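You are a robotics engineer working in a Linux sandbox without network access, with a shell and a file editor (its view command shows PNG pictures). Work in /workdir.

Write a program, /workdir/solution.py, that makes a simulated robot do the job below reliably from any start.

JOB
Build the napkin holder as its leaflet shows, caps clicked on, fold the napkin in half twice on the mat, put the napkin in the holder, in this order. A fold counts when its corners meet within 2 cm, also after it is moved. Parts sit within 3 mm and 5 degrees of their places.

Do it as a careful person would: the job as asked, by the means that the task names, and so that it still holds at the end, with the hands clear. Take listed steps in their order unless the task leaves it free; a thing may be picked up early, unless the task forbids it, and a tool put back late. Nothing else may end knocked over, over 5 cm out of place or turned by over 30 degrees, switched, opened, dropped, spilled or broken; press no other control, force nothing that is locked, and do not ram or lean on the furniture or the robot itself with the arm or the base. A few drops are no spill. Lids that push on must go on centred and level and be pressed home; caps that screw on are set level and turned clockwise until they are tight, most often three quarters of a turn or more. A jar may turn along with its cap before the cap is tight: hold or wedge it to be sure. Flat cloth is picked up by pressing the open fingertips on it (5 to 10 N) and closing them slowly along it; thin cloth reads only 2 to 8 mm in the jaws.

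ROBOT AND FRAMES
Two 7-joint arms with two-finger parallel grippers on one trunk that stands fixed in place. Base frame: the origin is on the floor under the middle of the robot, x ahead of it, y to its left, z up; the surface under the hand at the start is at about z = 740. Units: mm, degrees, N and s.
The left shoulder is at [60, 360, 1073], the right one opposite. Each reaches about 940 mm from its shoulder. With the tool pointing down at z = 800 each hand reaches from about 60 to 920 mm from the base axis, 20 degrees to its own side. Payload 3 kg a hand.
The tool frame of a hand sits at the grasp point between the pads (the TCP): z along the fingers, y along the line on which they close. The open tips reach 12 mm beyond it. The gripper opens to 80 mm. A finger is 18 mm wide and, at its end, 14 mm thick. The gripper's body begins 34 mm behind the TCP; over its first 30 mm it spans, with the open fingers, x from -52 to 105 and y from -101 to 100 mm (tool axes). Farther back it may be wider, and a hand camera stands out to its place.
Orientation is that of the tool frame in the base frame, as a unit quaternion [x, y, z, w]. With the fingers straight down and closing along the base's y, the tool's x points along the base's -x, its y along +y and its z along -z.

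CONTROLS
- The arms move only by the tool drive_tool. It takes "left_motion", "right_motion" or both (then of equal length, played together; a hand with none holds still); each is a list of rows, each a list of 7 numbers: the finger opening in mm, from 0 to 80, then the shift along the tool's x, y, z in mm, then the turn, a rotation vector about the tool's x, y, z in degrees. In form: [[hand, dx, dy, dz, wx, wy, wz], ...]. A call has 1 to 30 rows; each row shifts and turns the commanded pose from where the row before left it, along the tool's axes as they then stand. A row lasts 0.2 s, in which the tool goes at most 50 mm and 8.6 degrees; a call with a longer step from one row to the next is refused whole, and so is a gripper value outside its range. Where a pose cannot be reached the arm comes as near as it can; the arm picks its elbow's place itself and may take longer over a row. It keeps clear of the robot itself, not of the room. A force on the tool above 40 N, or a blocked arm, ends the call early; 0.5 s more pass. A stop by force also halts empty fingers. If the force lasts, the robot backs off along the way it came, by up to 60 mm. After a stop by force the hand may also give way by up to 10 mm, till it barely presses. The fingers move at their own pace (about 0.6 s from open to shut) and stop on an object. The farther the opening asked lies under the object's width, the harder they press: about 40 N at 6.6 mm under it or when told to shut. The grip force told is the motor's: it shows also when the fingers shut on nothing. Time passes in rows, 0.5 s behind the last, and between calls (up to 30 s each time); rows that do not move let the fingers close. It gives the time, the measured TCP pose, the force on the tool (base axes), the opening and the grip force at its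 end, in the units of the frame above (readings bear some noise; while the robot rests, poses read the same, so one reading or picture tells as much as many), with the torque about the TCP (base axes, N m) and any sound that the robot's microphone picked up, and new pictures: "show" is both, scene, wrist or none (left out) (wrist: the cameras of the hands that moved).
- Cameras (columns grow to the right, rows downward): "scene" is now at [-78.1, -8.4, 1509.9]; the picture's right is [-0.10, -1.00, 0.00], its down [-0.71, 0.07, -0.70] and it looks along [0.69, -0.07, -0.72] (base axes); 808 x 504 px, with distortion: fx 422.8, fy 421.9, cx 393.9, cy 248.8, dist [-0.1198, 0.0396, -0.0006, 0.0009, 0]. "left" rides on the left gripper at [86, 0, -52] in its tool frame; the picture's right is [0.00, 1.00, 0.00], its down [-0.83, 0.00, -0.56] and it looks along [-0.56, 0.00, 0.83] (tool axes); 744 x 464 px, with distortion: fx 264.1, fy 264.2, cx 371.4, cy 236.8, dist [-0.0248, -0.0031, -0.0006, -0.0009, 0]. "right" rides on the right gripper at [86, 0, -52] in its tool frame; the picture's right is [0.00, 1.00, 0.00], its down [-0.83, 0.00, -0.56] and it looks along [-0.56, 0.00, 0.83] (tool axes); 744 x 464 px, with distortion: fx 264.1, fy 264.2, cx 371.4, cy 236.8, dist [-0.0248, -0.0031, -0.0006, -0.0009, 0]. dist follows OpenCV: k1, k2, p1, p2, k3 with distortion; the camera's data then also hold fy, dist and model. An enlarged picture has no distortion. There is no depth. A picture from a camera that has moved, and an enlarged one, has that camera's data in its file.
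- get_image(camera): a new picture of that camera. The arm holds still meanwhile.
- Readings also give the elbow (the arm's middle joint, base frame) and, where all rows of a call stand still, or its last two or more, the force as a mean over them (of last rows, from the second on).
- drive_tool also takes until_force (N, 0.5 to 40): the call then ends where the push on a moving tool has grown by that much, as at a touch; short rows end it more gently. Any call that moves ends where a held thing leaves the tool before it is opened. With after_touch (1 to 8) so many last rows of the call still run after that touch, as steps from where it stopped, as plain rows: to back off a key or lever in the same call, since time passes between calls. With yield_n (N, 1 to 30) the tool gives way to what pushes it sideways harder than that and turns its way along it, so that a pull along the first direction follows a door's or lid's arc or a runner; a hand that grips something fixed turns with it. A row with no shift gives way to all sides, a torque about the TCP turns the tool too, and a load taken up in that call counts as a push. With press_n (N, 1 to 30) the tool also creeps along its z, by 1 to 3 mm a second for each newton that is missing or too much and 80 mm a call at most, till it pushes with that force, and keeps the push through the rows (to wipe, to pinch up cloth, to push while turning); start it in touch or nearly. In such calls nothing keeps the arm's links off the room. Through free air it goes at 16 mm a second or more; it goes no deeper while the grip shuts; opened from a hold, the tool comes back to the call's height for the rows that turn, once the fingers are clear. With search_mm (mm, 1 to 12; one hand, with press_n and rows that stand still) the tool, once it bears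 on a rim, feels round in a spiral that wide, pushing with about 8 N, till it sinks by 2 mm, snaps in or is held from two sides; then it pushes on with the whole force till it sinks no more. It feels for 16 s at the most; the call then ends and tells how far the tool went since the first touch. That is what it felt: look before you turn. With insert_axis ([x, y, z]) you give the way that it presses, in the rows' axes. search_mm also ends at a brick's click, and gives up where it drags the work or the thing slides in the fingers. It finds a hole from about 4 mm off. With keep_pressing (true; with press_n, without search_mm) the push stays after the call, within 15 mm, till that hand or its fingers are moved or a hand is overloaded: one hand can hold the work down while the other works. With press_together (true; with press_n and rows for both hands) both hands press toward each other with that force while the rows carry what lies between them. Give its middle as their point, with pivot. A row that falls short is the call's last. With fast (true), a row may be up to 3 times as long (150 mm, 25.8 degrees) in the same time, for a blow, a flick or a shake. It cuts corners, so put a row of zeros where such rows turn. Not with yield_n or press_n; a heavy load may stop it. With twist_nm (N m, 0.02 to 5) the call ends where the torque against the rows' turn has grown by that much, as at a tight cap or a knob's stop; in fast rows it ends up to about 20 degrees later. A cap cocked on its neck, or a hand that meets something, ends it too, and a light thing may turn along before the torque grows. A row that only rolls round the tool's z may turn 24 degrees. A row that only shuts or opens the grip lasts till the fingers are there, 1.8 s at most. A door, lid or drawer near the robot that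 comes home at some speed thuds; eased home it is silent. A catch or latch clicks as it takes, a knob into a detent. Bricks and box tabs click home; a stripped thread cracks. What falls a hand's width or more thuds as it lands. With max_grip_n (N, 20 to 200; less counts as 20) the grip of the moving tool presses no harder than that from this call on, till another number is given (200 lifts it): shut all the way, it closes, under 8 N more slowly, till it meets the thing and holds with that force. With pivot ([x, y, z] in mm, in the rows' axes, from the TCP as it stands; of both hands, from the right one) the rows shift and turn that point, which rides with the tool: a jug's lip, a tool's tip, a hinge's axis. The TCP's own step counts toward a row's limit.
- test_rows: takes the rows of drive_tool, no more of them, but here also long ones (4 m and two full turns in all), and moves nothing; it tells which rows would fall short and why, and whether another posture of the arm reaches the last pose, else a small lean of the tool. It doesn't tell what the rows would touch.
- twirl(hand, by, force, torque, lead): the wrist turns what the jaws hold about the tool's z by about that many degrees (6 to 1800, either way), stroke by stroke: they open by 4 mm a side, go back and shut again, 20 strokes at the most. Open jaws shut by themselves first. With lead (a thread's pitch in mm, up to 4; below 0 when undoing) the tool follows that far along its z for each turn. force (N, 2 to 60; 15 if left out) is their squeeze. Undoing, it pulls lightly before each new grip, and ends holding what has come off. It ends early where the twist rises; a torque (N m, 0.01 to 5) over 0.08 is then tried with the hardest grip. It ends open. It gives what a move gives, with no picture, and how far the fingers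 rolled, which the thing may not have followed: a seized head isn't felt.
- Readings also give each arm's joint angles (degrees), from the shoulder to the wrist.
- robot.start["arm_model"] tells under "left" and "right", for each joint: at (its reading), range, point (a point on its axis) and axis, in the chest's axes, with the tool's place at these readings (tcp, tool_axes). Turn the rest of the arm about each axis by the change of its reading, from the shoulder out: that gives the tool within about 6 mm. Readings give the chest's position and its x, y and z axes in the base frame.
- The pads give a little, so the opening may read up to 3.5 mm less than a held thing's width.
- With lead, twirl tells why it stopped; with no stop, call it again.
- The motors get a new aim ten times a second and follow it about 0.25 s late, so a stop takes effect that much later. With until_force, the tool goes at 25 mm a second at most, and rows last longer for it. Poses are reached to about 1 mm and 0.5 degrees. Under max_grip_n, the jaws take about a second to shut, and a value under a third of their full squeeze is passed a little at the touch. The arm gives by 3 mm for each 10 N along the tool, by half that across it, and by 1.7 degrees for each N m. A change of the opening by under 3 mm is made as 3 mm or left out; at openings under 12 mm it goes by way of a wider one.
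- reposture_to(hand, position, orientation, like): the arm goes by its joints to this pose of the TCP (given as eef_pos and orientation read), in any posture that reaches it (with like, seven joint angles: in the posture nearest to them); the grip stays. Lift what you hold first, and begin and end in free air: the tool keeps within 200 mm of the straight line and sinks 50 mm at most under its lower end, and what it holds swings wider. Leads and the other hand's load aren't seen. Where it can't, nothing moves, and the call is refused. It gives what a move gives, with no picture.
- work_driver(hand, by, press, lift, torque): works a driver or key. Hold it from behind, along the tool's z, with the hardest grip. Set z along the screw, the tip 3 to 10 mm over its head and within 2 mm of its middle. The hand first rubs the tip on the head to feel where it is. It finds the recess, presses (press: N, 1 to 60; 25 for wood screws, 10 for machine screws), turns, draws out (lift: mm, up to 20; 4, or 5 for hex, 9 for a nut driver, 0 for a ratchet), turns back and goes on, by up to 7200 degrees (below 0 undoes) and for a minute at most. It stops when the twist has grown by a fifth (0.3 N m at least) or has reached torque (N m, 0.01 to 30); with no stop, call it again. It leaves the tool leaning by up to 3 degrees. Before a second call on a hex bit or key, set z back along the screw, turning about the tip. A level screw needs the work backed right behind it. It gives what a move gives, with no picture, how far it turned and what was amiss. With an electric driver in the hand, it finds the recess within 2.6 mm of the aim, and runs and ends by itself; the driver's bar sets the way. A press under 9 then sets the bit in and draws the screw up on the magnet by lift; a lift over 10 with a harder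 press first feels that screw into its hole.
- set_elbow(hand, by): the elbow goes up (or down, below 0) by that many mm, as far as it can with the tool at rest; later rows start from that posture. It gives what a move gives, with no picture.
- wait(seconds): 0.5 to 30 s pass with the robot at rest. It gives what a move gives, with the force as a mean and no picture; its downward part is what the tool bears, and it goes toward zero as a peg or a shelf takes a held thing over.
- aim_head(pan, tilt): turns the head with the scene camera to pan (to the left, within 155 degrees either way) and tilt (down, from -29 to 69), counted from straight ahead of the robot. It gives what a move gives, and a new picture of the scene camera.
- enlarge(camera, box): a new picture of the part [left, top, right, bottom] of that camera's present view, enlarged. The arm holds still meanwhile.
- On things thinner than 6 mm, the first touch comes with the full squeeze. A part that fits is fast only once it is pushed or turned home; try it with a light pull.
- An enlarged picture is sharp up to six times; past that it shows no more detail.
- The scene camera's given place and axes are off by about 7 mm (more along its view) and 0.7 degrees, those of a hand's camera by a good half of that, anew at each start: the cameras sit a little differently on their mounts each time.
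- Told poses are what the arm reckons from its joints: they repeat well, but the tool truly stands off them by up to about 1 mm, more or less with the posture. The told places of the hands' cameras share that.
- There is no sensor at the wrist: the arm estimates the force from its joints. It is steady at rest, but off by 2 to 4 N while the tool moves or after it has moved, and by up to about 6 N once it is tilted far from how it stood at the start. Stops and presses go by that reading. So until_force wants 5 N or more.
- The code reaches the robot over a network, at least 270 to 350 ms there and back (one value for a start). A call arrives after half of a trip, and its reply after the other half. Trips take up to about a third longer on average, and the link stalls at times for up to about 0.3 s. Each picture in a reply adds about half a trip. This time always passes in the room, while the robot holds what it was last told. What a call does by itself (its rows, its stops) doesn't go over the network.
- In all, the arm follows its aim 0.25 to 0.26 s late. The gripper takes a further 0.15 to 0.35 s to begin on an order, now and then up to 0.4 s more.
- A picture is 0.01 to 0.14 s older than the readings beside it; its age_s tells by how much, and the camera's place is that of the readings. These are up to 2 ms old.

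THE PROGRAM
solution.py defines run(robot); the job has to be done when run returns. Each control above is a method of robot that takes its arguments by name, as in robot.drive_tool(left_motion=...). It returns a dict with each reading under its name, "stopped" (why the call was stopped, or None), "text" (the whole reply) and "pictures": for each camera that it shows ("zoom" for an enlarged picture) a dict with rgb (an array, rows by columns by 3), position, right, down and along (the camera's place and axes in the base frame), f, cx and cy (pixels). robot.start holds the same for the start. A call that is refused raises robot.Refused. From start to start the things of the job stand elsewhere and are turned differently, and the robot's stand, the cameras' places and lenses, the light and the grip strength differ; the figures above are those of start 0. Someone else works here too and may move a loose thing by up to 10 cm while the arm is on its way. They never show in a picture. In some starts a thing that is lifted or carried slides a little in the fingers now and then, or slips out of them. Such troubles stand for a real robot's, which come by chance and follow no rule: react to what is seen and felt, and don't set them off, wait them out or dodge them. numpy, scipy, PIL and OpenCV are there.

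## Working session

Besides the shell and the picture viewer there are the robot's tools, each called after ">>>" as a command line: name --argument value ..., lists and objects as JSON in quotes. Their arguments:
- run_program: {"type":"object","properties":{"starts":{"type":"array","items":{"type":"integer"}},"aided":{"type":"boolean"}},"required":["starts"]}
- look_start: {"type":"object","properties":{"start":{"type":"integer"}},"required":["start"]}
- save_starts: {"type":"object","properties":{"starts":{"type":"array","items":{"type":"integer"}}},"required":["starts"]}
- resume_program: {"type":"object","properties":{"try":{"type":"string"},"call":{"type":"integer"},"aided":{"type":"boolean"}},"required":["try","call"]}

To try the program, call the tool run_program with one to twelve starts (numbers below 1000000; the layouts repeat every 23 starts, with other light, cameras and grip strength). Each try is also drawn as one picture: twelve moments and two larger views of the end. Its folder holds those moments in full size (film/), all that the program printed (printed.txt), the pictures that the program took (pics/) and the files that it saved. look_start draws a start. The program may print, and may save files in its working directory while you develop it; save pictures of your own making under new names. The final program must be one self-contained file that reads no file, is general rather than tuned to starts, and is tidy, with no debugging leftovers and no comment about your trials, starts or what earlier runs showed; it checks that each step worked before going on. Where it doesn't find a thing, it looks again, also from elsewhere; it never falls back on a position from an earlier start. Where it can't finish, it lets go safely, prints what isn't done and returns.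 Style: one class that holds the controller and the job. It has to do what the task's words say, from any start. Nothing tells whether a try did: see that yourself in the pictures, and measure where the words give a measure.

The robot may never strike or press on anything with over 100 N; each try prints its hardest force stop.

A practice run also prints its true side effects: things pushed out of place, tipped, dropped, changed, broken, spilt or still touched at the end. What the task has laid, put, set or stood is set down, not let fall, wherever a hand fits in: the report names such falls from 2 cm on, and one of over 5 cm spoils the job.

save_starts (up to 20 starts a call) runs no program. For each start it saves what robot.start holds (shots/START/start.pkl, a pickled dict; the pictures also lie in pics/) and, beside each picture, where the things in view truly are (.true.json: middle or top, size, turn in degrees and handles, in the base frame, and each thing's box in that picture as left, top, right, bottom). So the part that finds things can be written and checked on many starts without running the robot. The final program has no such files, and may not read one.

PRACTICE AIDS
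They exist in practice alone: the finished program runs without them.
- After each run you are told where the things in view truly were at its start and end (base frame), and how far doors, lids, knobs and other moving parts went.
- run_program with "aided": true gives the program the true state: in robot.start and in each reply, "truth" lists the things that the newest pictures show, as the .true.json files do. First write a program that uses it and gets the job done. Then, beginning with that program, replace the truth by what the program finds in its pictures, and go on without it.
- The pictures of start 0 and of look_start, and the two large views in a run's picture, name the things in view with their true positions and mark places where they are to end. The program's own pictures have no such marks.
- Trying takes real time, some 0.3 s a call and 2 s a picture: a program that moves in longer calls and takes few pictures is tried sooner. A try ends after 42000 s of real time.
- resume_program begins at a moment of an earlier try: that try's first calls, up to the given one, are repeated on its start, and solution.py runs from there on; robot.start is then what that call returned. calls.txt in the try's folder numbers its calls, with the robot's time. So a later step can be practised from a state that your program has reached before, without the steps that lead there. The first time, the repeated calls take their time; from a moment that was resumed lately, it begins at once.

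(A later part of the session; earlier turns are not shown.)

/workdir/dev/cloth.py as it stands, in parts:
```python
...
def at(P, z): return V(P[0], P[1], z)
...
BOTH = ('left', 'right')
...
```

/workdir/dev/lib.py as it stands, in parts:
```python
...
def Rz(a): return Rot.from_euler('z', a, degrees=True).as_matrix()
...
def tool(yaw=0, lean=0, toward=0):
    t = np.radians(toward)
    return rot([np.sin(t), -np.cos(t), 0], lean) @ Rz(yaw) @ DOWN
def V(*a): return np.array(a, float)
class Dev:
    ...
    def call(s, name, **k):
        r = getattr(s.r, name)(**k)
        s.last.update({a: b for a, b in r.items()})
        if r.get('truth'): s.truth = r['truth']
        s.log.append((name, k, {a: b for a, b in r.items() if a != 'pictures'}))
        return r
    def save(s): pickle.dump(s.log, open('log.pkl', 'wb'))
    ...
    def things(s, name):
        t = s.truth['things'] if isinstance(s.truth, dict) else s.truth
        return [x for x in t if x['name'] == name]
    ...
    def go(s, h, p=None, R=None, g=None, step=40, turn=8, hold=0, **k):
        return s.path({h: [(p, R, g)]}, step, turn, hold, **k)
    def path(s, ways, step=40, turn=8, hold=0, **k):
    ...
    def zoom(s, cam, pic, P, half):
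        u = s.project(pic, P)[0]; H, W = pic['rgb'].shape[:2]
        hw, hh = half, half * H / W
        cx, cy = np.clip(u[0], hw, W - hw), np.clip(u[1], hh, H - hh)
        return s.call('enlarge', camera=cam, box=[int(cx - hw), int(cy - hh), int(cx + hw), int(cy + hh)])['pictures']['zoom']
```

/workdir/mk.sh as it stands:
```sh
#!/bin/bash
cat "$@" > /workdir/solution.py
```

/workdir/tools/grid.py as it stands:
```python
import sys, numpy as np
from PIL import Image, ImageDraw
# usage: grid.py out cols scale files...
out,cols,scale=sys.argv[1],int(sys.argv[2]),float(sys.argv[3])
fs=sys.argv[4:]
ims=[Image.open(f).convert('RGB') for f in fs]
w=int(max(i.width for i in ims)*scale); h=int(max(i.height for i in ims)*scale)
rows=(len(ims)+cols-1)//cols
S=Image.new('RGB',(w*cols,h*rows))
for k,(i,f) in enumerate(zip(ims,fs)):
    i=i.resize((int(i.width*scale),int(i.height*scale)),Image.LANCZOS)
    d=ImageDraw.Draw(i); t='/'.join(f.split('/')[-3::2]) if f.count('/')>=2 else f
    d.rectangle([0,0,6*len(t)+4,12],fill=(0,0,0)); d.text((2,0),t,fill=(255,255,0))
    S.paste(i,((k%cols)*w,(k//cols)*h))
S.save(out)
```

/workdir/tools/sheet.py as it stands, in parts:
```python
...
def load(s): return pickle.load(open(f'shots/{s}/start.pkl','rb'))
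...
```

```bash
cd /workdir && cut -c1-420 runs/015_start21/printed.txt | head -24; P=runs/015_start21/pics; ls $P | grep png | tr '\n' ' '
```

```text
[array([ 708., -292.,  750.]), array([ 763., -139.,  750.]), array([ 693., -234.,  750.]), array([ 739., -215.,  750.])]
grip [763.4, -139.5, 757.5] 20.5 36.2
lift [762.2, -138.5, 859.7] 20.5 [{'name': 'snow cap', 'centre': [762.0, -139.0, 852.0], 'size': [22.0, 22.0, 20.0], 'yaw': 82.0, 'tilt': 0, 'foot_top_z': [842.0, 862.0]}]
hover [652.1, 47.0, 820.3] [652.   46.9 768. ] [{'name': 'snow cap', 'centre': [652.0, 47.0, 813.0], 'size': [22.0, 22.0, 20.0], 'yaw': 83.0, 'tilt': 0, 'foot_top_z': [803.0, 823.0]}] [{'name': 'holder', 'centre': [543.0, -66.0, 768.0], 'size': [246.0, 246.0, 56.0], 'yaw': 1.0, 'tilt': 0, 'foot_top_z': [740.0, 796.0]}, {'name': 'holder', 'top': [543.0, -66.0, 748.0], 'size': [206.0, 206.0], 'yaw': -179.0}]
press 21.0 [654.3, 48.7, 803.2] [-6.9, -5.4, 24.8] 20.1 heard: snap [] [{'name': 'snow cap', 'centre': [654.0, 49.0, 798.0], 'size': [22.0, 22.0, 20.0], 'yaw': 75.0, 'tilt': 0, 'foot_top_z': [788.0, 808.0]}]
#14 t=25.3 (31) right at [649.4  44.7 865.4] err [ -2.6  -2.2 -14.6] deg 0.65 F [-0.8, -0.4, -0.6] w 40.3 0.1 stop None 
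after [{'name': 'snow cap', 'centre': [655.0, 39.0, 798.0], 'size': [22.0, 22.0, 20.0], 'yaw': 73.0, 'tilt': 0, 'foot_top_z': [788.0, 808.0]}] [{'name': 'holder', 'centre': [544.0, -69.0, 768.0], 'size': [246.0, 246.0, 56.0], 'yaw': -1.0, 'tilt': 0, 'foot_top_z': [740.0, 796.0]}, {'name': 'holder', 'top': [544.0, -69.0, 748.0], 'size': [206.0, 206.0], 'yaw': 179.0}]
grip [738.7, -214.7, 756.6] 20.1 36.4
lift [739.4, -216.3, 860.2] 20.1 [{'name': 'snow cap', 'centre': [739.0, -217.0, 854.0], 'size': [22.0, 22.0, 20.0], 'yaw': 71.0, 'tilt': 1, 'foot_top_z': [843.0, 864.0]}]
hover [657.2, -173.2, 821.1] [ 655.9 -175.   768. ] [{'name': 'snow cap', 'centre': [657.0, -174.0, 815.0], 'size': [22.0, 22.0, 20.0], 'yaw': 71.0, 'tilt': 0, 'foot_top_z': [805.0, 825.0]}] [{'name': 'holder', 'centre': [544.0, -69.0, 768.0], 'size': [246.0, 246.0, 56.0], 'yaw': -1.0, 'tilt': 0, 'foot_top_z': [740.0, 796.0]}, {'name': 'holder', 'top': [544.0, -69.0, 748.0], 'size': [206.0, 206.0], 'yaw': 179.0}]
press 56.2 [661.9, -167.5, 807.7] [-3.8, 1.3, 8.3] 20.1 the right tool went since the first touch: [4.5, 6.2, -4.9] [] [{'name': 'snow cap', 'centre': [656.0, 37.0, 798.0], 'size': [22.0, 22.0, 20.0], 'yaw': 73.0, 'tilt': 0, 'foot_top_z': [788.0, 808.0]}, {'name': 'snow cap', 'centre': [662.0, -168.0, 801.0], 'size': [22.0, 22.0, 20.0], 'yaw': 70.0, 'tilt': 3, 'foot_top_z': [790.0, 812.0]}]
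after [{'name': 'snow cap', 'centre': [656.0, 35.0, 798.0], 'size': [22.0, 22.0, 20.0], 'yaw': 73.0, 'tilt': 0, 'foot_top_z': [788.0, 808.0]}] [{'name': 'holder', 'centre': [544.0, -72.0, 768.0], 'size': [246.0, 246.0, 56.0], 'yaw': -1.0, 'tilt': 0, 'foot_top_z': [740.0, 796.0]}, {'name': 'holder', 'top': [544.0, -72.0, 748.0], 'size': [206.0, 206.0], 'yaw': 179.0}]
grip [706.9, -292.3, 756.8] 20.5 36.3
lift [708.3, -291.5, 859.5] 20.5 [{'name': 'snow cap', 'centre': [709.0, -292.0, 853.0], 'size': [22.0, 22.0, 20.0], 'yaw': -33.0, 'tilt': 1, 'foot_top_z': [843.0, 863.0]}]
hover [429.2, 44.0, 820.7] [430.1  43.  768. ] [{'name': 'snow cap', 'centre': [431.0, 44.0, 814.0], 'size': [22.0, 22.0, 20.0], 'yaw': -29.0, 'tilt': 1, 'foot_top_z': [803.0, 824.0]}] [{'name': 'holder', 'centre': [544.0, -72.0, 768.0], 'size': [246.0, 246.0, 56.0], 'yaw': -1.0, 'tilt': 0, 'foot_top_z': [740.0, 796.0]}, {'name': 'holder', 'top': [544.0, -72.0, 748.0], 'size': [206.0, 206.0], 'yaw': 179.0}]
press 85.7 [432.9, 41.4, 804.9] [-1.7, 0.0, 0.1] 20.5 the right tool went since the first touch: [2.8, -2.5, -8.0] | heard: snap | stopped in row 15 (right hand): it sank and bears again, or is held from two sides; the commanded pose is now the measured one [] [{'name': 'snow cap', 'centre': [434.0, 41.0, 798.0], 'size': [22.0, 22.0, 20.0], 'yaw': -29.0, 'tilt': 0, 'foot_top_z': [788.0, 808.0]}, {'name': 'snow cap', 
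after [{'name': 'snow cap', 'centre': [434.0, 41.0, 798.0], 'size': [22.0, 22.0, 20.0], 'yaw': -29.0, 'tilt': 0, 'foot_top_z': [788.0, 808.0]}, {'name': 'snow cap', 'centre': [654.0, 37.0, 798.0], 'size': [22.0, 22.0, 20.0], 'yaw': 73.0, 'tilt': 0, 'foot_top_z': [788.0, 808.0]}] [{'name': 'holder', 'centre': [542.0, -71.0, 768.0], 'size': [246.0, 246.0, 56.0], 'yaw': -1.0, 'tilt': 0, 'foot_top_z': [740.0, 796.0]}, {'
grip [692.8, -235.1, 756.9] 20.9 35.6
lift [692.3, -233.6, 859.4] 20.9 [{'name': 'snow cap', 'centre': [693.0, -234.0, 852.0], 'size': [22.0, 22.0, 20.0], 'yaw': -83.0, 'tilt': 0, 'foot_top_z': [842.0, 863.0]}]
hover [431.5, -177.3, 820.0] [ 434.  -178.9  768. ] [{'name': 'snow cap', 'centre': [432.0, -177.0, 813.0], 'size': [22.0, 22.0, 20.0], 'yaw': -83.0, 'tilt': 0, 'foot_top_z': [803.0, 823.0]}] [{'name': 'holder', 'centre': [542.0, -71.0, 768.0], 'size': [246.0, 246.0, 56.0], 'yaw': -1.0, 'tilt': 0, 'foot_top_z': [740.0, 796.0]}, {'name': 'holder', 'top': [542.0, -71.0, 748.0], 'size': [206.0, 206.0], 'yaw': 179.0}]
press 112.9 [428.7, -178.9, 805.0] [-1.2, 0.2, 0.6] 20.9 the right tool went since the first touch: [-3.0, -1.7, -7.9] | heard: snap | stopped in row 15 (right hand): it sank and bears again, or is held from two sides; the commanded pose is now the measured one [] [{'name': 'snow cap', 'centre': [434.0, 41.0, 798.0], 'size': [22.0, 22.0, 20.0], 'yaw': -29.0, 'tilt': 0, 'foot_top_z': [788.0, 808.0]}, {'name': 'snow ca
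after [{'name': 'snow cap', 'centre': [434.0, 41.0, 798.0], 'size': [22.0, 22.0, 20.0], 'yaw': -29.0, 'tilt': 0, 'foot_top_z': [788.0, 808.0]}, {'name': 'snow cap', 'centre': [654.0, 36.0, 798.0], 'size': [22.0, 22.0, 20.0], 'yaw': 73.0, 'tilt': 0, 'foot_top_z': [788.0, 808.0]}, {'name': 'snow cap', 'centre': [429.0, -179.0, 798.0], 'size': [22.0, 22.0, 20.0], 'yaw': -83.0, 'tilt': 0, 'foot_top_z': [788.0, 808.0]}] [
000_left.png 000_right.png 000_scene.png 002_right.png 004_right.png 005_right.png 006_right.png 008_right.png 009_zoom.png 011_right.png 013_zoom.png 014_right.png 015_zoom.png 018_right.png 019_right.png 020_right.png 022_right.png 023_right.png 024_right.png 026_zoom.png 028_right.png 029_zoom.png 030_right.png 032_zoom.png 034_right.png 037_right.png 038_right.png 039_right.png 041_right.png 042_right.png 043_zoom.png 046_right.png 047_zoom.png 048_right.png 050_zoom.png 052_right.png 055_right.png 056_right.png 057_right.png 059_right.png 060_right.png 061_zoom.png 064_right.png 065_zoom.png 066_right.png 068_zoom.png 070_right.png 
```

```bash
cd /workdir && P=runs/015_start21/pics; python3 tools/grid.py v/a.png 3 0.8 $P/002_right.png $P/004_right.png $P/005_right.png $P/009_zoom.png $P/011_right.png $P/013_zoom.png $P/015_zoom.png $P/018_right.png $P/029_zoom.png $P/032_zoom.png $P/034_right.png $P/047_zoom.png; python3 - <<'E'
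import pickle
L=pickle.load(open('/workdir/runs/015_start21/log.pkl','rb'))
for i,(n,k,r) in enumerate(L):
    if 'press_n' in k or i in (12,13): print(i+1,n,{a:b for a,b in k.items() if 'motion' not in a},r['time'],{a:b for a,b in r.items() if a not in('text','truth','arm_model') and not a.startswith('left') and 'chest' not in a}); print()
E
```

```text
11 drive_tool {'press_n': 25, 'show': 'wrist'} 21.0 {'stopped': None, 'time': 21.0, 'right_eef_pos': [654.3, 48.7, 803.2], 'right_orientation': [0.0, 1.0, 0.003, 0.005], 'right_contact_force': [-6.9, -5.4, 24.8], 'right_mean force': [-5.22, -4.23, 18.53], 'right_moment': [-0.08, -0.12, 0.02], 'right_width': 20.1, 'right_finger_force': 36.1, 'right_joint angles': [28.6, 50.5, 7.4, 83.1, -7.8, 46.3, 38.6], 'right_elbow': [315.1, -209.0, 1211.2], "right joints allow a turn about the tool's z of": [100.0, -270.0], 'head pan, tilt': [7.9, 47.5], 'heard': 'snap'}

13 drive_tool {} 24.1 {'stopped': None, 'time': 24.1, 'right_eef_pos': [655.1, 48.9, 802.9], 'right_orientation': [0.0, 1.0, 0.003, 0.004], 'right_contact_force': [-0.5, -0.4, -0.7], 'right_mean force': [-0.69, -0.31, -0.41], 'right_moment': [0.06, -0.22, -0.06], 'right_width': 40.3, 'right_finger_force': 0.0, 'right_joint angles': [28.7, 50.5, 7.3, 82.9, -7.9, 46.5, 38.7], 'right_elbow': [315.1, -209.0, 1211.2], "right joints allow a turn about the tool's z of": [100.0, -270.0], 'head pan, tilt': [7.9, 47.5]}

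14 drive_tool {'show': 'wrist'} 25.3 {'stopped': None, 'time': 25.3, 'right_eef_pos': [649.4, 44.7, 865.4], 'right_orientation': [0.0, 1.0, -0.004, -0.004], 'right_contact_force': [-0.8, -0.4, -0.6], 'right_moment': [0.12, -0.18, -0.06], 'right_width': 40.3, 'right_finger_force': 0.1, 'right_joint angles': [28.1, 43.6, 8.0, 85.0, -7.0, 52.6, 38.3], 'right_elbow': [298.9, -219.0, 1245.9], "right joints allow a turn about the tool's z of": [100.0, -270.0], 'head pan, tilt': [7.9, 47.5]}

24 drive_tool {'press_n': 25, 'show': 'wrist', 'search_mm': 4} 56.2 {'stopped': None, 'time': 56.2, 'right_eef_pos': [661.9, -167.5, 807.7], 'right_orientation': [0.002, 1.0, -0.018, -0.014], 'right_contact_force': [-3.8, 1.3, 8.3], 'right_mean force': [-1.39, -0.8, 7.63], 'right_moment': [0.05, -0.12, 0.05], 'right_width': 20.1, 'right_finger_force': 36.1, 'right_joint angles': [14.4, 37.1, 3.7, 106.2, -5.9, 39.1, 22.3], 'right_elbow': [307.1, -291.0, 1276.1], "right joints allow a turn about the tool's z of": [130.0, -260.0], 'the right tool went since the first touch': [4.5, 6.2, -4.9], 'head pan, tilt': [7.9, 47.5]}

38 drive_tool {'press_n': 25, 'show': 'wrist', 'search_mm': 4, 'insert_axis': [-0.25881904510252074, 3.169619151431765e-17, 0.9659258262890682]} 85.7 {'stopped': 'stopped in row 15 (right hand): it sank and bears again, or is held from two sides; the commanded pose is now the measured one', 'time': 85.7, 'right_eef_pos': [432.9, 41.4, 804.9], 'right_orientation': [0.991, 0.001, 0.133, 0.002], 'right_contact_force': [-1.7, 0.0, 0.1], 'right_mean force': [-2.6, -1.11, 7.31], 'right_moment': [-0.04, -0.13, -0.05], 'right_width': 20.5, 'right_finger_force': 36.1, 'right_joint angles': [18.7, 29.3, 26.2, 128.0, -61.3, 25.9, -83.1], 'right_elbow': [255.9, -255.0, 1311.9], "right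 joints allow a turn about the tool's z of": [290.0, -130.0], 'the right tool went since the first touch': [2.8, -2.5, -8.0], 'head pan, tilt': [7.9, 47.5], 'heard': 'snap', 'stopped in row 15 (right hand)': 'it sank and bears again, or is held from two sides; the commanded pose is now the measured one'}

52 drive_tool {'press_n': 12, 'show': 'wrist', 'search_mm': 5} 112.9 {'stopped': 'stopped in row 15 (right hand): it sank and bears again, or is held from two sides; the commanded pose is now the measured one', 'time': 112.9, 'right_eef_pos': [428.7, -178.9, 805.0], 'right_orientation': [0.0, 1.0, 0.001, 0.002], 'right_contact_force': [-1.2, 0.2, 0.6], 'right_mean force': [-2.05, -0.27, 6.36], 'right_moment': [0.09, 0.08, -0.04], 'right_width': 20.9, 'right_finger_force': 35.7, 'right_joint angles': [16.1, 12.6, 8.4, 153.4, -7.6, 14.1, 31.7], 'right_elbow': [199.2, -307.0, 1364.3], "right joints allow a turn about the tool's z of": [140.0, -280.0], 'the right tool went since the first touch': [-3.0, -1.7, -7.9], 'head pan, tilt': [7.9, 47.5], 'heard': 'snap', 'stopped in row 15 (right hand)': 'it sank and bears again, or is held from two sides; the commanded pose is now the measured one'}
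```

View /workdir/v/a.png

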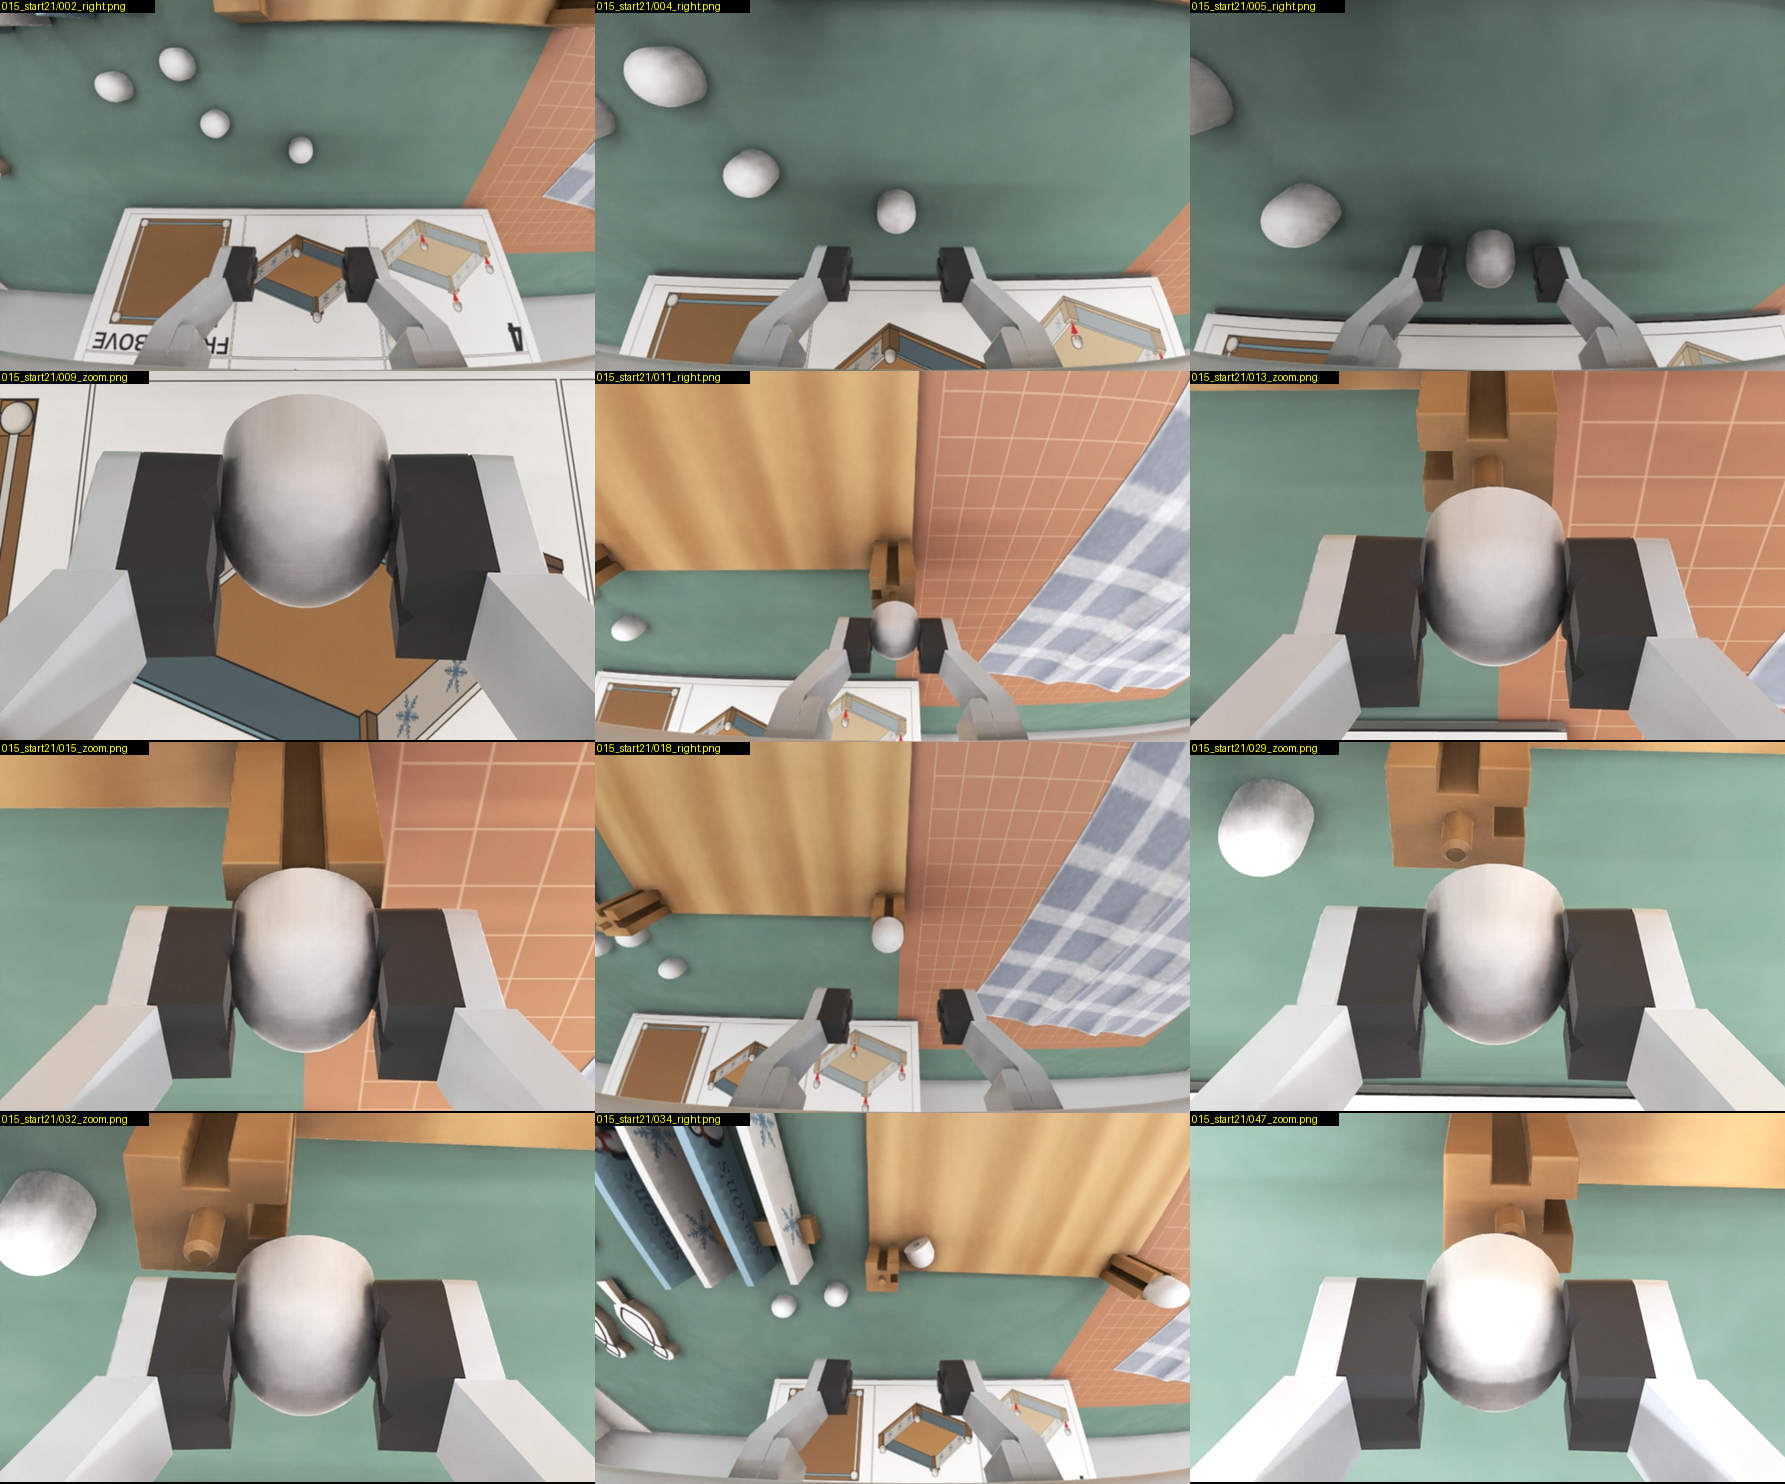

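```bash
cd /workdir && python3 - <<'E'
import pickle
L=pickle.load(open('/workdir/runs/015_start21/log.pkl','rb'))
for i,(n,k,r) in enumerate(L):
    T=r.get('truth') or []
    print(i+1,n,r.get('time'),r.get('right_eef_pos'),r.get('right_width'),r.get('right_contact_force'),r.get('heard'),[(t['centre'][:2],t['yaw']) for t in T if t['name']=='holder' and 'centre' in t],[t['centre'] for t in T if t['name']=='snow cap' and t['centre'][2]>770])
print(L[13][2]['text'][:1500]); print(L[13][1])
E
ls runs/015_start21
```

```text
1 drive_tool 3.1 [533.8, -315.0, 1027.4] 80.2 [-0.5, -0.5, -0.4] None [([543.0, -66.0], 1.0)] []
2 drive_tool 5.7 [762.5, -139.4, 879.9] 39.9 [-1.7, -0.6, 0.0] None [([543.0, -66.0], 1.0)] []
3 drive_tool 7.4 [763.8, -139.4, 789.3] 39.9 [-1.5, -0.4, -0.9] None [([543.0, -66.0], 1.0)] []
4 drive_tool 9.0 [763.6, -139.2, 757.9] 39.9 [-1.2, -0.5, -0.5] None [([543.0, -66.0], 1.0)] []
5 drive_tool 10.9 [763.4, -139.5, 757.5] 20.5 [-1.4, -0.2, -0.7] None [([543.0, -66.0], 1.0)] []
6 drive_tool 12.6 [762.2, -138.5, 859.7] 20.5 [-0.9, -1.2, -1.9] None [([543.0, -66.0], 1.0)] [[762.0, -139.0, 852.0]]
7 enlarge None None None None None [([543.0, -66.0], 1.0)] [[763.0, -139.0, 852.0]]
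8 drive_tool 15.3 [652.1, 46.7, 860.3] 20.5 [-0.3, 0.0, 0.0] None [([543.0, -66.0], 1.0)] [[652.0, 46.0, 853.0]]
9 drive_tool 16.5 [652.1, 47.0, 820.3] 20.5 [-2.1, -0.5, 0.1] None [([543.0, -66.0], 1.0)] [[652.0, 47.0, 813.0]]
10 enlarge None None None None None [([543.0, -66.0], 1.0)] [[652.0, 47.0, 813.0]]
11 drive_tool 21.0 [654.3, 48.7, 803.2] 20.1 [-6.9, -5.4, 24.8] snap [([545.0, -63.0], 1.0)] [[654.0, 49.0, 798.0]]
12 enlarge None None None None None [([545.0, -63.0], 1.0)] [[654.0, 49.0, 798.0]]
13 drive_tool 24.1 [655.1, 48.9, 802.9] 40.3 [-0.5, -0.4, -0.7] None [([544.0, -69.0], -1.0)] [[655.0, 39.0, 798.0]]
14 drive_tool 25.3 [649.4, 44.7, 865.4] 40.3 [-0.8, -0.4, -0.6] None [([544.0, -69.0], -1.0)] [[655.0, 39.0, 798.0]]
15 drive_tool 27.7 [740.7, -213.6, 879.3] 40.3 [-2.2, -0.7, -0.6] None [([544.0, -69.0], -1.0)] [[655.0, 39.0, 798.0]]
16 drive_tool 29.3 [739.2, -215.4, 790.3] 40.3 [-1.3, -0.5, 0.4] None [([544.0, -69.0], -1.0)] [[655.0, 39.0, 798.0]]
17 drive_tool 30.9 [738.8, -214.7, 757.0] 40.3 [-1.0, -0.4, 0.3] None [([544.0, -69.0], -1.0)] [[655.0, 39.0, 798.0]]
18 drive_tool 32.9 [738.7, -214.7, 756.6] 20.1 [-1.1, -0.2, 0.4] None [([544.0, -69.0], -1.0)] [[655.0, 39.0, 798.0]]
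19 drive_tool 34.5 [739.4, -216.3, 860.2] 20.1 [-0.7, 0.2, -2.3] None [([544.0, -69.0], -1.0)] [[655.0, 39.0, 798.0], [739.0, -217.0, 854.0]]
20 enlarge None None None None None [([544.0, -69.0], -1.0)] [[655.0, 39.0, 798.0], [740.0, -217.0, 854.0]]
21 drive_tool 36.7 [657.7, -173.4, 859.6] 20.1 [-0.7, -0.4, 0.3] None [([544.0, -69.0], -1.0)] [[655.0, 39.0, 798.0], [658.0, -174.0, 853.0]]
22 drive_tool 37.8 [657.2, -173.2, 821.1] 20.1 [-1.3, -0.5, -0.2] None [([544.0, -69.0], -1.0)] [[655.0, 39.0, 798.0], [657.0, -174.0, 815.0]]
23 enlarge None None None None None [([544.0, -69.0], -1.0)] [[655.0, 39.0, 798.0], [657.0, -174.0, 814.0]]
24 drive_tool 56.2 [661.9, -167.5, 807.7] 20.1 [-3.8, 1.3, 8.3] None [([544.0, -71.0], -1.0)] [[656.0, 37.0, 798.0], [662.0, -168.0, 801.0]]
25 enlarge None None None None None [([544.0, -71.0], -1.0)] [[656.0, 37.0, 798.0], [662.0, -168.0, 801.0]]
26 drive_tool 59.1 [661.9, -167.5, 807.7] 40.3 [-1.5, -0.8, -0.7] None [([544.0, -72.0], -1.0)] [[656.0, 35.0, 798.0]]
27 drive_tool 60.4 [657.8, -175.2, 876.1] 40.3 [-0.1, 0.7, -1.6] None [([544.0, -72.0], -1.0)] [[656.0, 35.0, 798.0]]
28 drive_tool 63.7 [706.7, -291.9, 879.2] 40.3 [-2.0, 0.2, 0.5] None [([544.0, -72.0], -1.0)] [[656.0, 35.0, 798.0]]
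29 drive_tool 67.0 [708.7, -291.8, 881.3] 40.3 [-1.9, -1.0, -1.0] None [([544.0, -72.0], -1.0)] [[656.0, 35.0, 798.0]]
30 drive_tool 68.6 [707.8, -292.2, 789.8] 40.3 [-1.4, -1.2, 0.5] None [([544.0, -72.0], -1.0)] [[656.0, 35.0, 798.0]]
31 drive_tool 70.2 [707.0, -291.9, 756.9] 40.3 [-0.9, -0.4, -0.2] None [([544.0, -72.0], -1.0)] [[656.0, 35.0, 798.0]]
32 drive_tool 72.2 [706.9, -292.3, 756.8] 20.5 [-0.6, -0.5, 0.0] None [([544.0, -72.0], -1.0)] [[656.0, 35.0, 798.0]]
33 drive_tool 73.9 [708.3, -291.5, 859.5] 20.5 [-1.5, -0.2, -1.0] None [([544.0, -72.0], -1.0)] [[709.0, -292.0, 853.0], [656.0, 35.0, 798.0]]
34 enlarge None None None None None [([544.0, -72.0], -1.0)] [[709.0, -292.0, 853.0], [656.0, 35.0, 798.0]]
35 drive_tool 77.6 [431.1, 42.7, 859.3] 20.5 [0.8, -1.7, -0.8] None [([544.0, -72.0], -1.0)] [[432.0, 43.0, 853.0], [656.0, 35.0, 798.0]]
36 drive_tool 78.6 [429.2, 44.0, 820.7] 20.5 [-1.7, -1.6, -0.4] None [([544.0, -72.0], -1.0)] [[431.0, 44.0, 814.0], [656.0, 35.0, 798.0]]
37 enlarge None None None None None [([544.0, -72.0], -1.0)] [[431.0, 43.0, 813.0], [656.0, 35.0, 798.0]]
38 drive_tool 85.7 [432.9, 41.4, 804.9] 20.5 [-1.7, 0.0, 0.1] snap [([542.0, -71.0], -1.0)] [[434.0, 41.0, 798.0], [654.0, 37.0, 798.0]]
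39 enlarge None None None None None [([542.0, -71.0], -1.0)] [[435.0, 41.0, 798.0], [654.0, 37.0, 798.0]]
40 drive_tool 88.0 [433.0, 41.2, 804.9] 40.3 [-1.6, -0.2, -0.5] None [([542.0, -71.0], -1.0)] [[434.0, 41.0, 798.0], [654.0, 37.0, 798.0]]
41 drive_tool 89.2 [430.4, 42.6, 879.7] 40.3 [-0.3, -1.1, -1.2] None [([542.0, -71.0], -1.0)] [[434.0, 41.0, 798.0], [654.0, 37.0, 798.0]]
42 drive_tool 92.7 [429.9, 43.5, 880.0] 40.3 [-0.6, -0.8, -0.5] None [([542.0, -71.0], -1.0)] [[434.0, 41.0, 798.0], [654.0, 37.0, 798.0]]
43 drive_tool 95.9 [694.3, -232.5, 881.1] 40.3 [-0.8, 0.1, -0.3] None [([542.0, -71.0], -1.0)] [[434.0, 41.0, 798.0], [654.0, 37.0, 798.0]]
44 drive_tool 97.5 [693.4, -234.2, 789.7] 40.3 [-1.1, -0.3, 0.1] None [([542.0, -71.0], -1.0)] [[434.0, 41.0, 798.0], [654.0, 37.0, 798.0]]
45 drive_tool 99.1 [692.9, -235.2, 756.7] 40.3 [-0.7, -0.6, -0.2] None [([542.0, -71.0], -1.0)] [[434.0, 41.0, 798.0], [654.0, 37.0, 798.0]]
46 drive_tool 101.1 [692.8, -235.1, 756.9] 20.9 [-0.6, -0.9, -0.2] None [([542.0, -71.0], -1.0)] [[434.0, 41.0, 798.0], [654.0, 37.0, 798.0]]
47 drive_tool 102.7 [692.3, -233.6, 859.4] 20.9 [0.3, -0.7, -1.5] None [([542.0, -71.0], -1.0)] [[434.0, 41.0, 798.0], [654.0, 37.0, 798.0], [693.0, -234.0, 852.0]]
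48 enlarge None None None None None [([542.0, -71.0], -1.0)] [[434.0, 41.0, 798.0], [654.0, 37.0, 798.0], [693.0, -234.0, 853.0]]
49 drive_tool 105.7 [431.4, -177.2, 860.6] 20.9 [-1.9, 0.2, 0.4] None [([542.0, -71.0], -1.0)] [[434.0, 41.0, 798.0], [654.0, 37.0, 798.0], [432.0, -177.0, 854.0]]
50 drive_tool 106.9 [431.5, -177.3, 820.0] 20.9 [-1.6, 0.5, -0.5] None [([542.0, -71.0], -1.0)] [[434.0, 41.0, 798.0], [654.0, 37.0, 798.0], [432.0, -177.0, 813.0]]
51 enlarge None None None None None [([542.0, -71.0], -1.0)] [[434.0, 41.0, 798.0], [654.0, 37.0, 798.0], [432.0, -178.0, 813.0]]
52 drive_tool 112.9 [428.7, -178.9, 805.0] 20.9 [-1.2, 0.2, 0.6] snap [([542.0, -72.0], -1.0)] [[434.0, 41.0, 798.0], [654.0, 36.0, 798.0], [429.0, -179.0, 798.0]]
53 enlarge None None None None None [([542.0, -72.0], -1.0)] [[434.0, 41.0, 798.0], [654.0, 36.0, 798.0], [429.0, -179.0, 798.0]]
54 drive_tool 115.0 [428.7, -178.9, 805.0] 39.9 [-1.3, 0.1, 0.1] None [([542.0, -72.0], -1.0)] [[434.0, 41.0, 798.0], [654.0, 36.0, 798.0], [429.0, -179.0, 798.0]]
55 drive_tool 116.3 [431.0, -178.2, 879.5] 39.9 [-1.0, -0.6, 0.2] None [([542.0, -72.0], -1.0)] [[434.0, 41.0, 798.0], [654.0, 36.0, 798.0], [429.0, -179.0, 798.0]]
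time: 25.3
left_eef_pos: [400.1, 599.4, 1049.3]
left_orientation: [0.0, 1.0, 0.0, 0.0]
left_contact_force: [-0.4, 0.2, -0.2]
left_moment: [-0.05, -0.06, 0.02]
left_width: 80.2
left_finger_force: 0.0
left_joint angles: [-8.2, -23.8, -25.7, 144.3, -11.9, 58.0, -25.6]
left_elbow: [-4.2, 387.0, 1391.8]
right_eef_pos: [649.4, 44.7, 865.4]
right_orientation: [0.0, 1.0, -0.004, -0.004]
right_contact_force: [-0.8, -0.4, -0.6]
right_moment: [0.12, -0.18, -0.06]
right_width: 40.3
right_finger_force: 0.1
right_joint angles: [28.1, 43.6, 8.0, 85.0, -7.0, 52.6, 38.3]
right_elbow: [298.9, -219.0, 1245.9]
right joints allow a turn about the tool's z of: [100.0, -270.0]
chest position: [-0.1, 0.1, 1072.9]
chest axes: [[1.0, 0.0, -0.0001], [0.0, 1.0, 0.0], [0.0001, 0.0, 1.0]]
head pan, tilt: [7.9, 47.5]
{'right_motion': [[40.0, 1.218596565480296, -0.7584956785941824, -38.56622765228678, 0.17188590616624463, 0.22918120822165952, -2.6692388358701476e-19], [40.0, 1.3728452483358489, -0.8741821907357691, -38.55859579955382, 0.1718859061662446, 0.2291812082216596, -2.183922683893757e-19]], 'show': 'wrist'}
calls.txt
film
film.png
log.pkl
pics
printed.txt
solution.py
```

```bash
cd /workdir && cat > dev/e13.py <<'E'
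def run(robot):
    d = Dev(robot); data = {}
    def keep(tag, r, cam, h=None):
        p = dict(r['pictures'][cam]); p['truth'] = r.get('truth')
        if h: p['tcp'] = r[h + '_eef_pos']; p['quat'] = r[h + '_orientation']; p['width'] = r[h + '_width']
        data[tag] = p
    for h in BOTH: keep('start_' + h, robot.start, h, h)
    data['arm_model'] = robot.start['arm_model']
    d.path({'left': [(V(380, 600, 1080), tool(0), 80)], 'right': [(V(380, -600, 1080), tool(0), 80)]})
    r = d.call('aim_head', pan=0, tilt=47); keep('scene', r, 'scene')
    H = d.things('holder')[0]; c = V(*H['centre']); yaw = (H['yaw'] + 45) % 90 - 45
    pan = [t for t in d.truth if t['name'] == 'lettered panel']; caps = np.array([t['centre'] for t in d.things('snow cap')])
    N = np.array(d.things('napkin')[0]['own_corners']).mean(0)
    for tag, P, half in (('scene_kit', c + V(70, -100, 0), 170), ('scene_nap', N, 170)):
        p = dict(d.zoom('scene', r['pictures']['scene'], P, half)); p['truth'] = d.truth; data[tag] = p
    h = 'right'
    keep('over', d.go(h, V(540, -200, 1080), tool(0), show='wrist'), h, h)
    for a in (0, 90, 180):
        keep('holder%d' % a, d.go(h, V(*c[:2], 930) + Rz(yaw + a) @ V(-20, 0, 0), tool(yaw + a), 80, hold=1, show='wrist'), h, h)
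    d.go(h, None, tool(yaw + 90))
    P = V(*pan[0]['centre']); py = (pan[0]['yaw'] + 90) % 180 - 90
    keep('rack', d.go(h, V(*P[:2], 900) + Rz(py) @ V(-20, 0, 0), tool(py), 80, hold=1, show='wrist'), h, h)
    keep('rack_low', d.go(h, V(*P[:2], 830), tool(py), 18, hold=1, show='wrist'), h, h)
    d.go(h, V(*P[:2], 900))
    keep('caps', d.go(h, V(740, caps[:, 1].mean() - 30, 930), tool(0), 80, hold=1, show='wrist'), h, h)
    C = min(caps, key=lambda p: np.hypot(p[0] - 60, p[1] + 360))
    d.go(h, at(C, 900), g=40)
    keep('cap', d.go(h, at(C, 840), hold=1, show='wrist'), h, h)
    d.go(h, at(C, 950)); d.go(h, V(380, -600, 1080), g=80)
    h = 'left'
    keep('napkin', d.go(h, V(N[0] - 90, N[1], 1080), tool(0), hold=1, show='wrist'), h, h)
    for a in (0, -90):
        keep('lholder%d' % a, d.go(h, V(*c[:2], 930) + Rz(yaw + a) @ V(-20, 0, 0), tool(yaw + a), 80, hold=1, show='wrist'), h, h)
    pickle.dump(data, open('data.pkl', 'wb')); d.save()
    last = {}
    for i, (n, k, r) in enumerate(d.log):
        for t in r.get('truth') or []:
            if t['name'] in ('holder', 'napkin', 'panel rest') and 'centre' in t:
                p = V(*t['centre'])
                if t['name'] in last and np.linalg.norm(p - last[t['name']]) > 3: print('MOVED', i + 1, t['name'], last[t['name']], p)
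                last[t['name']] = p
E
./mk.sh dev/lib.py dev/cloth.py dev/e13.py
```

```text
(no output)
```

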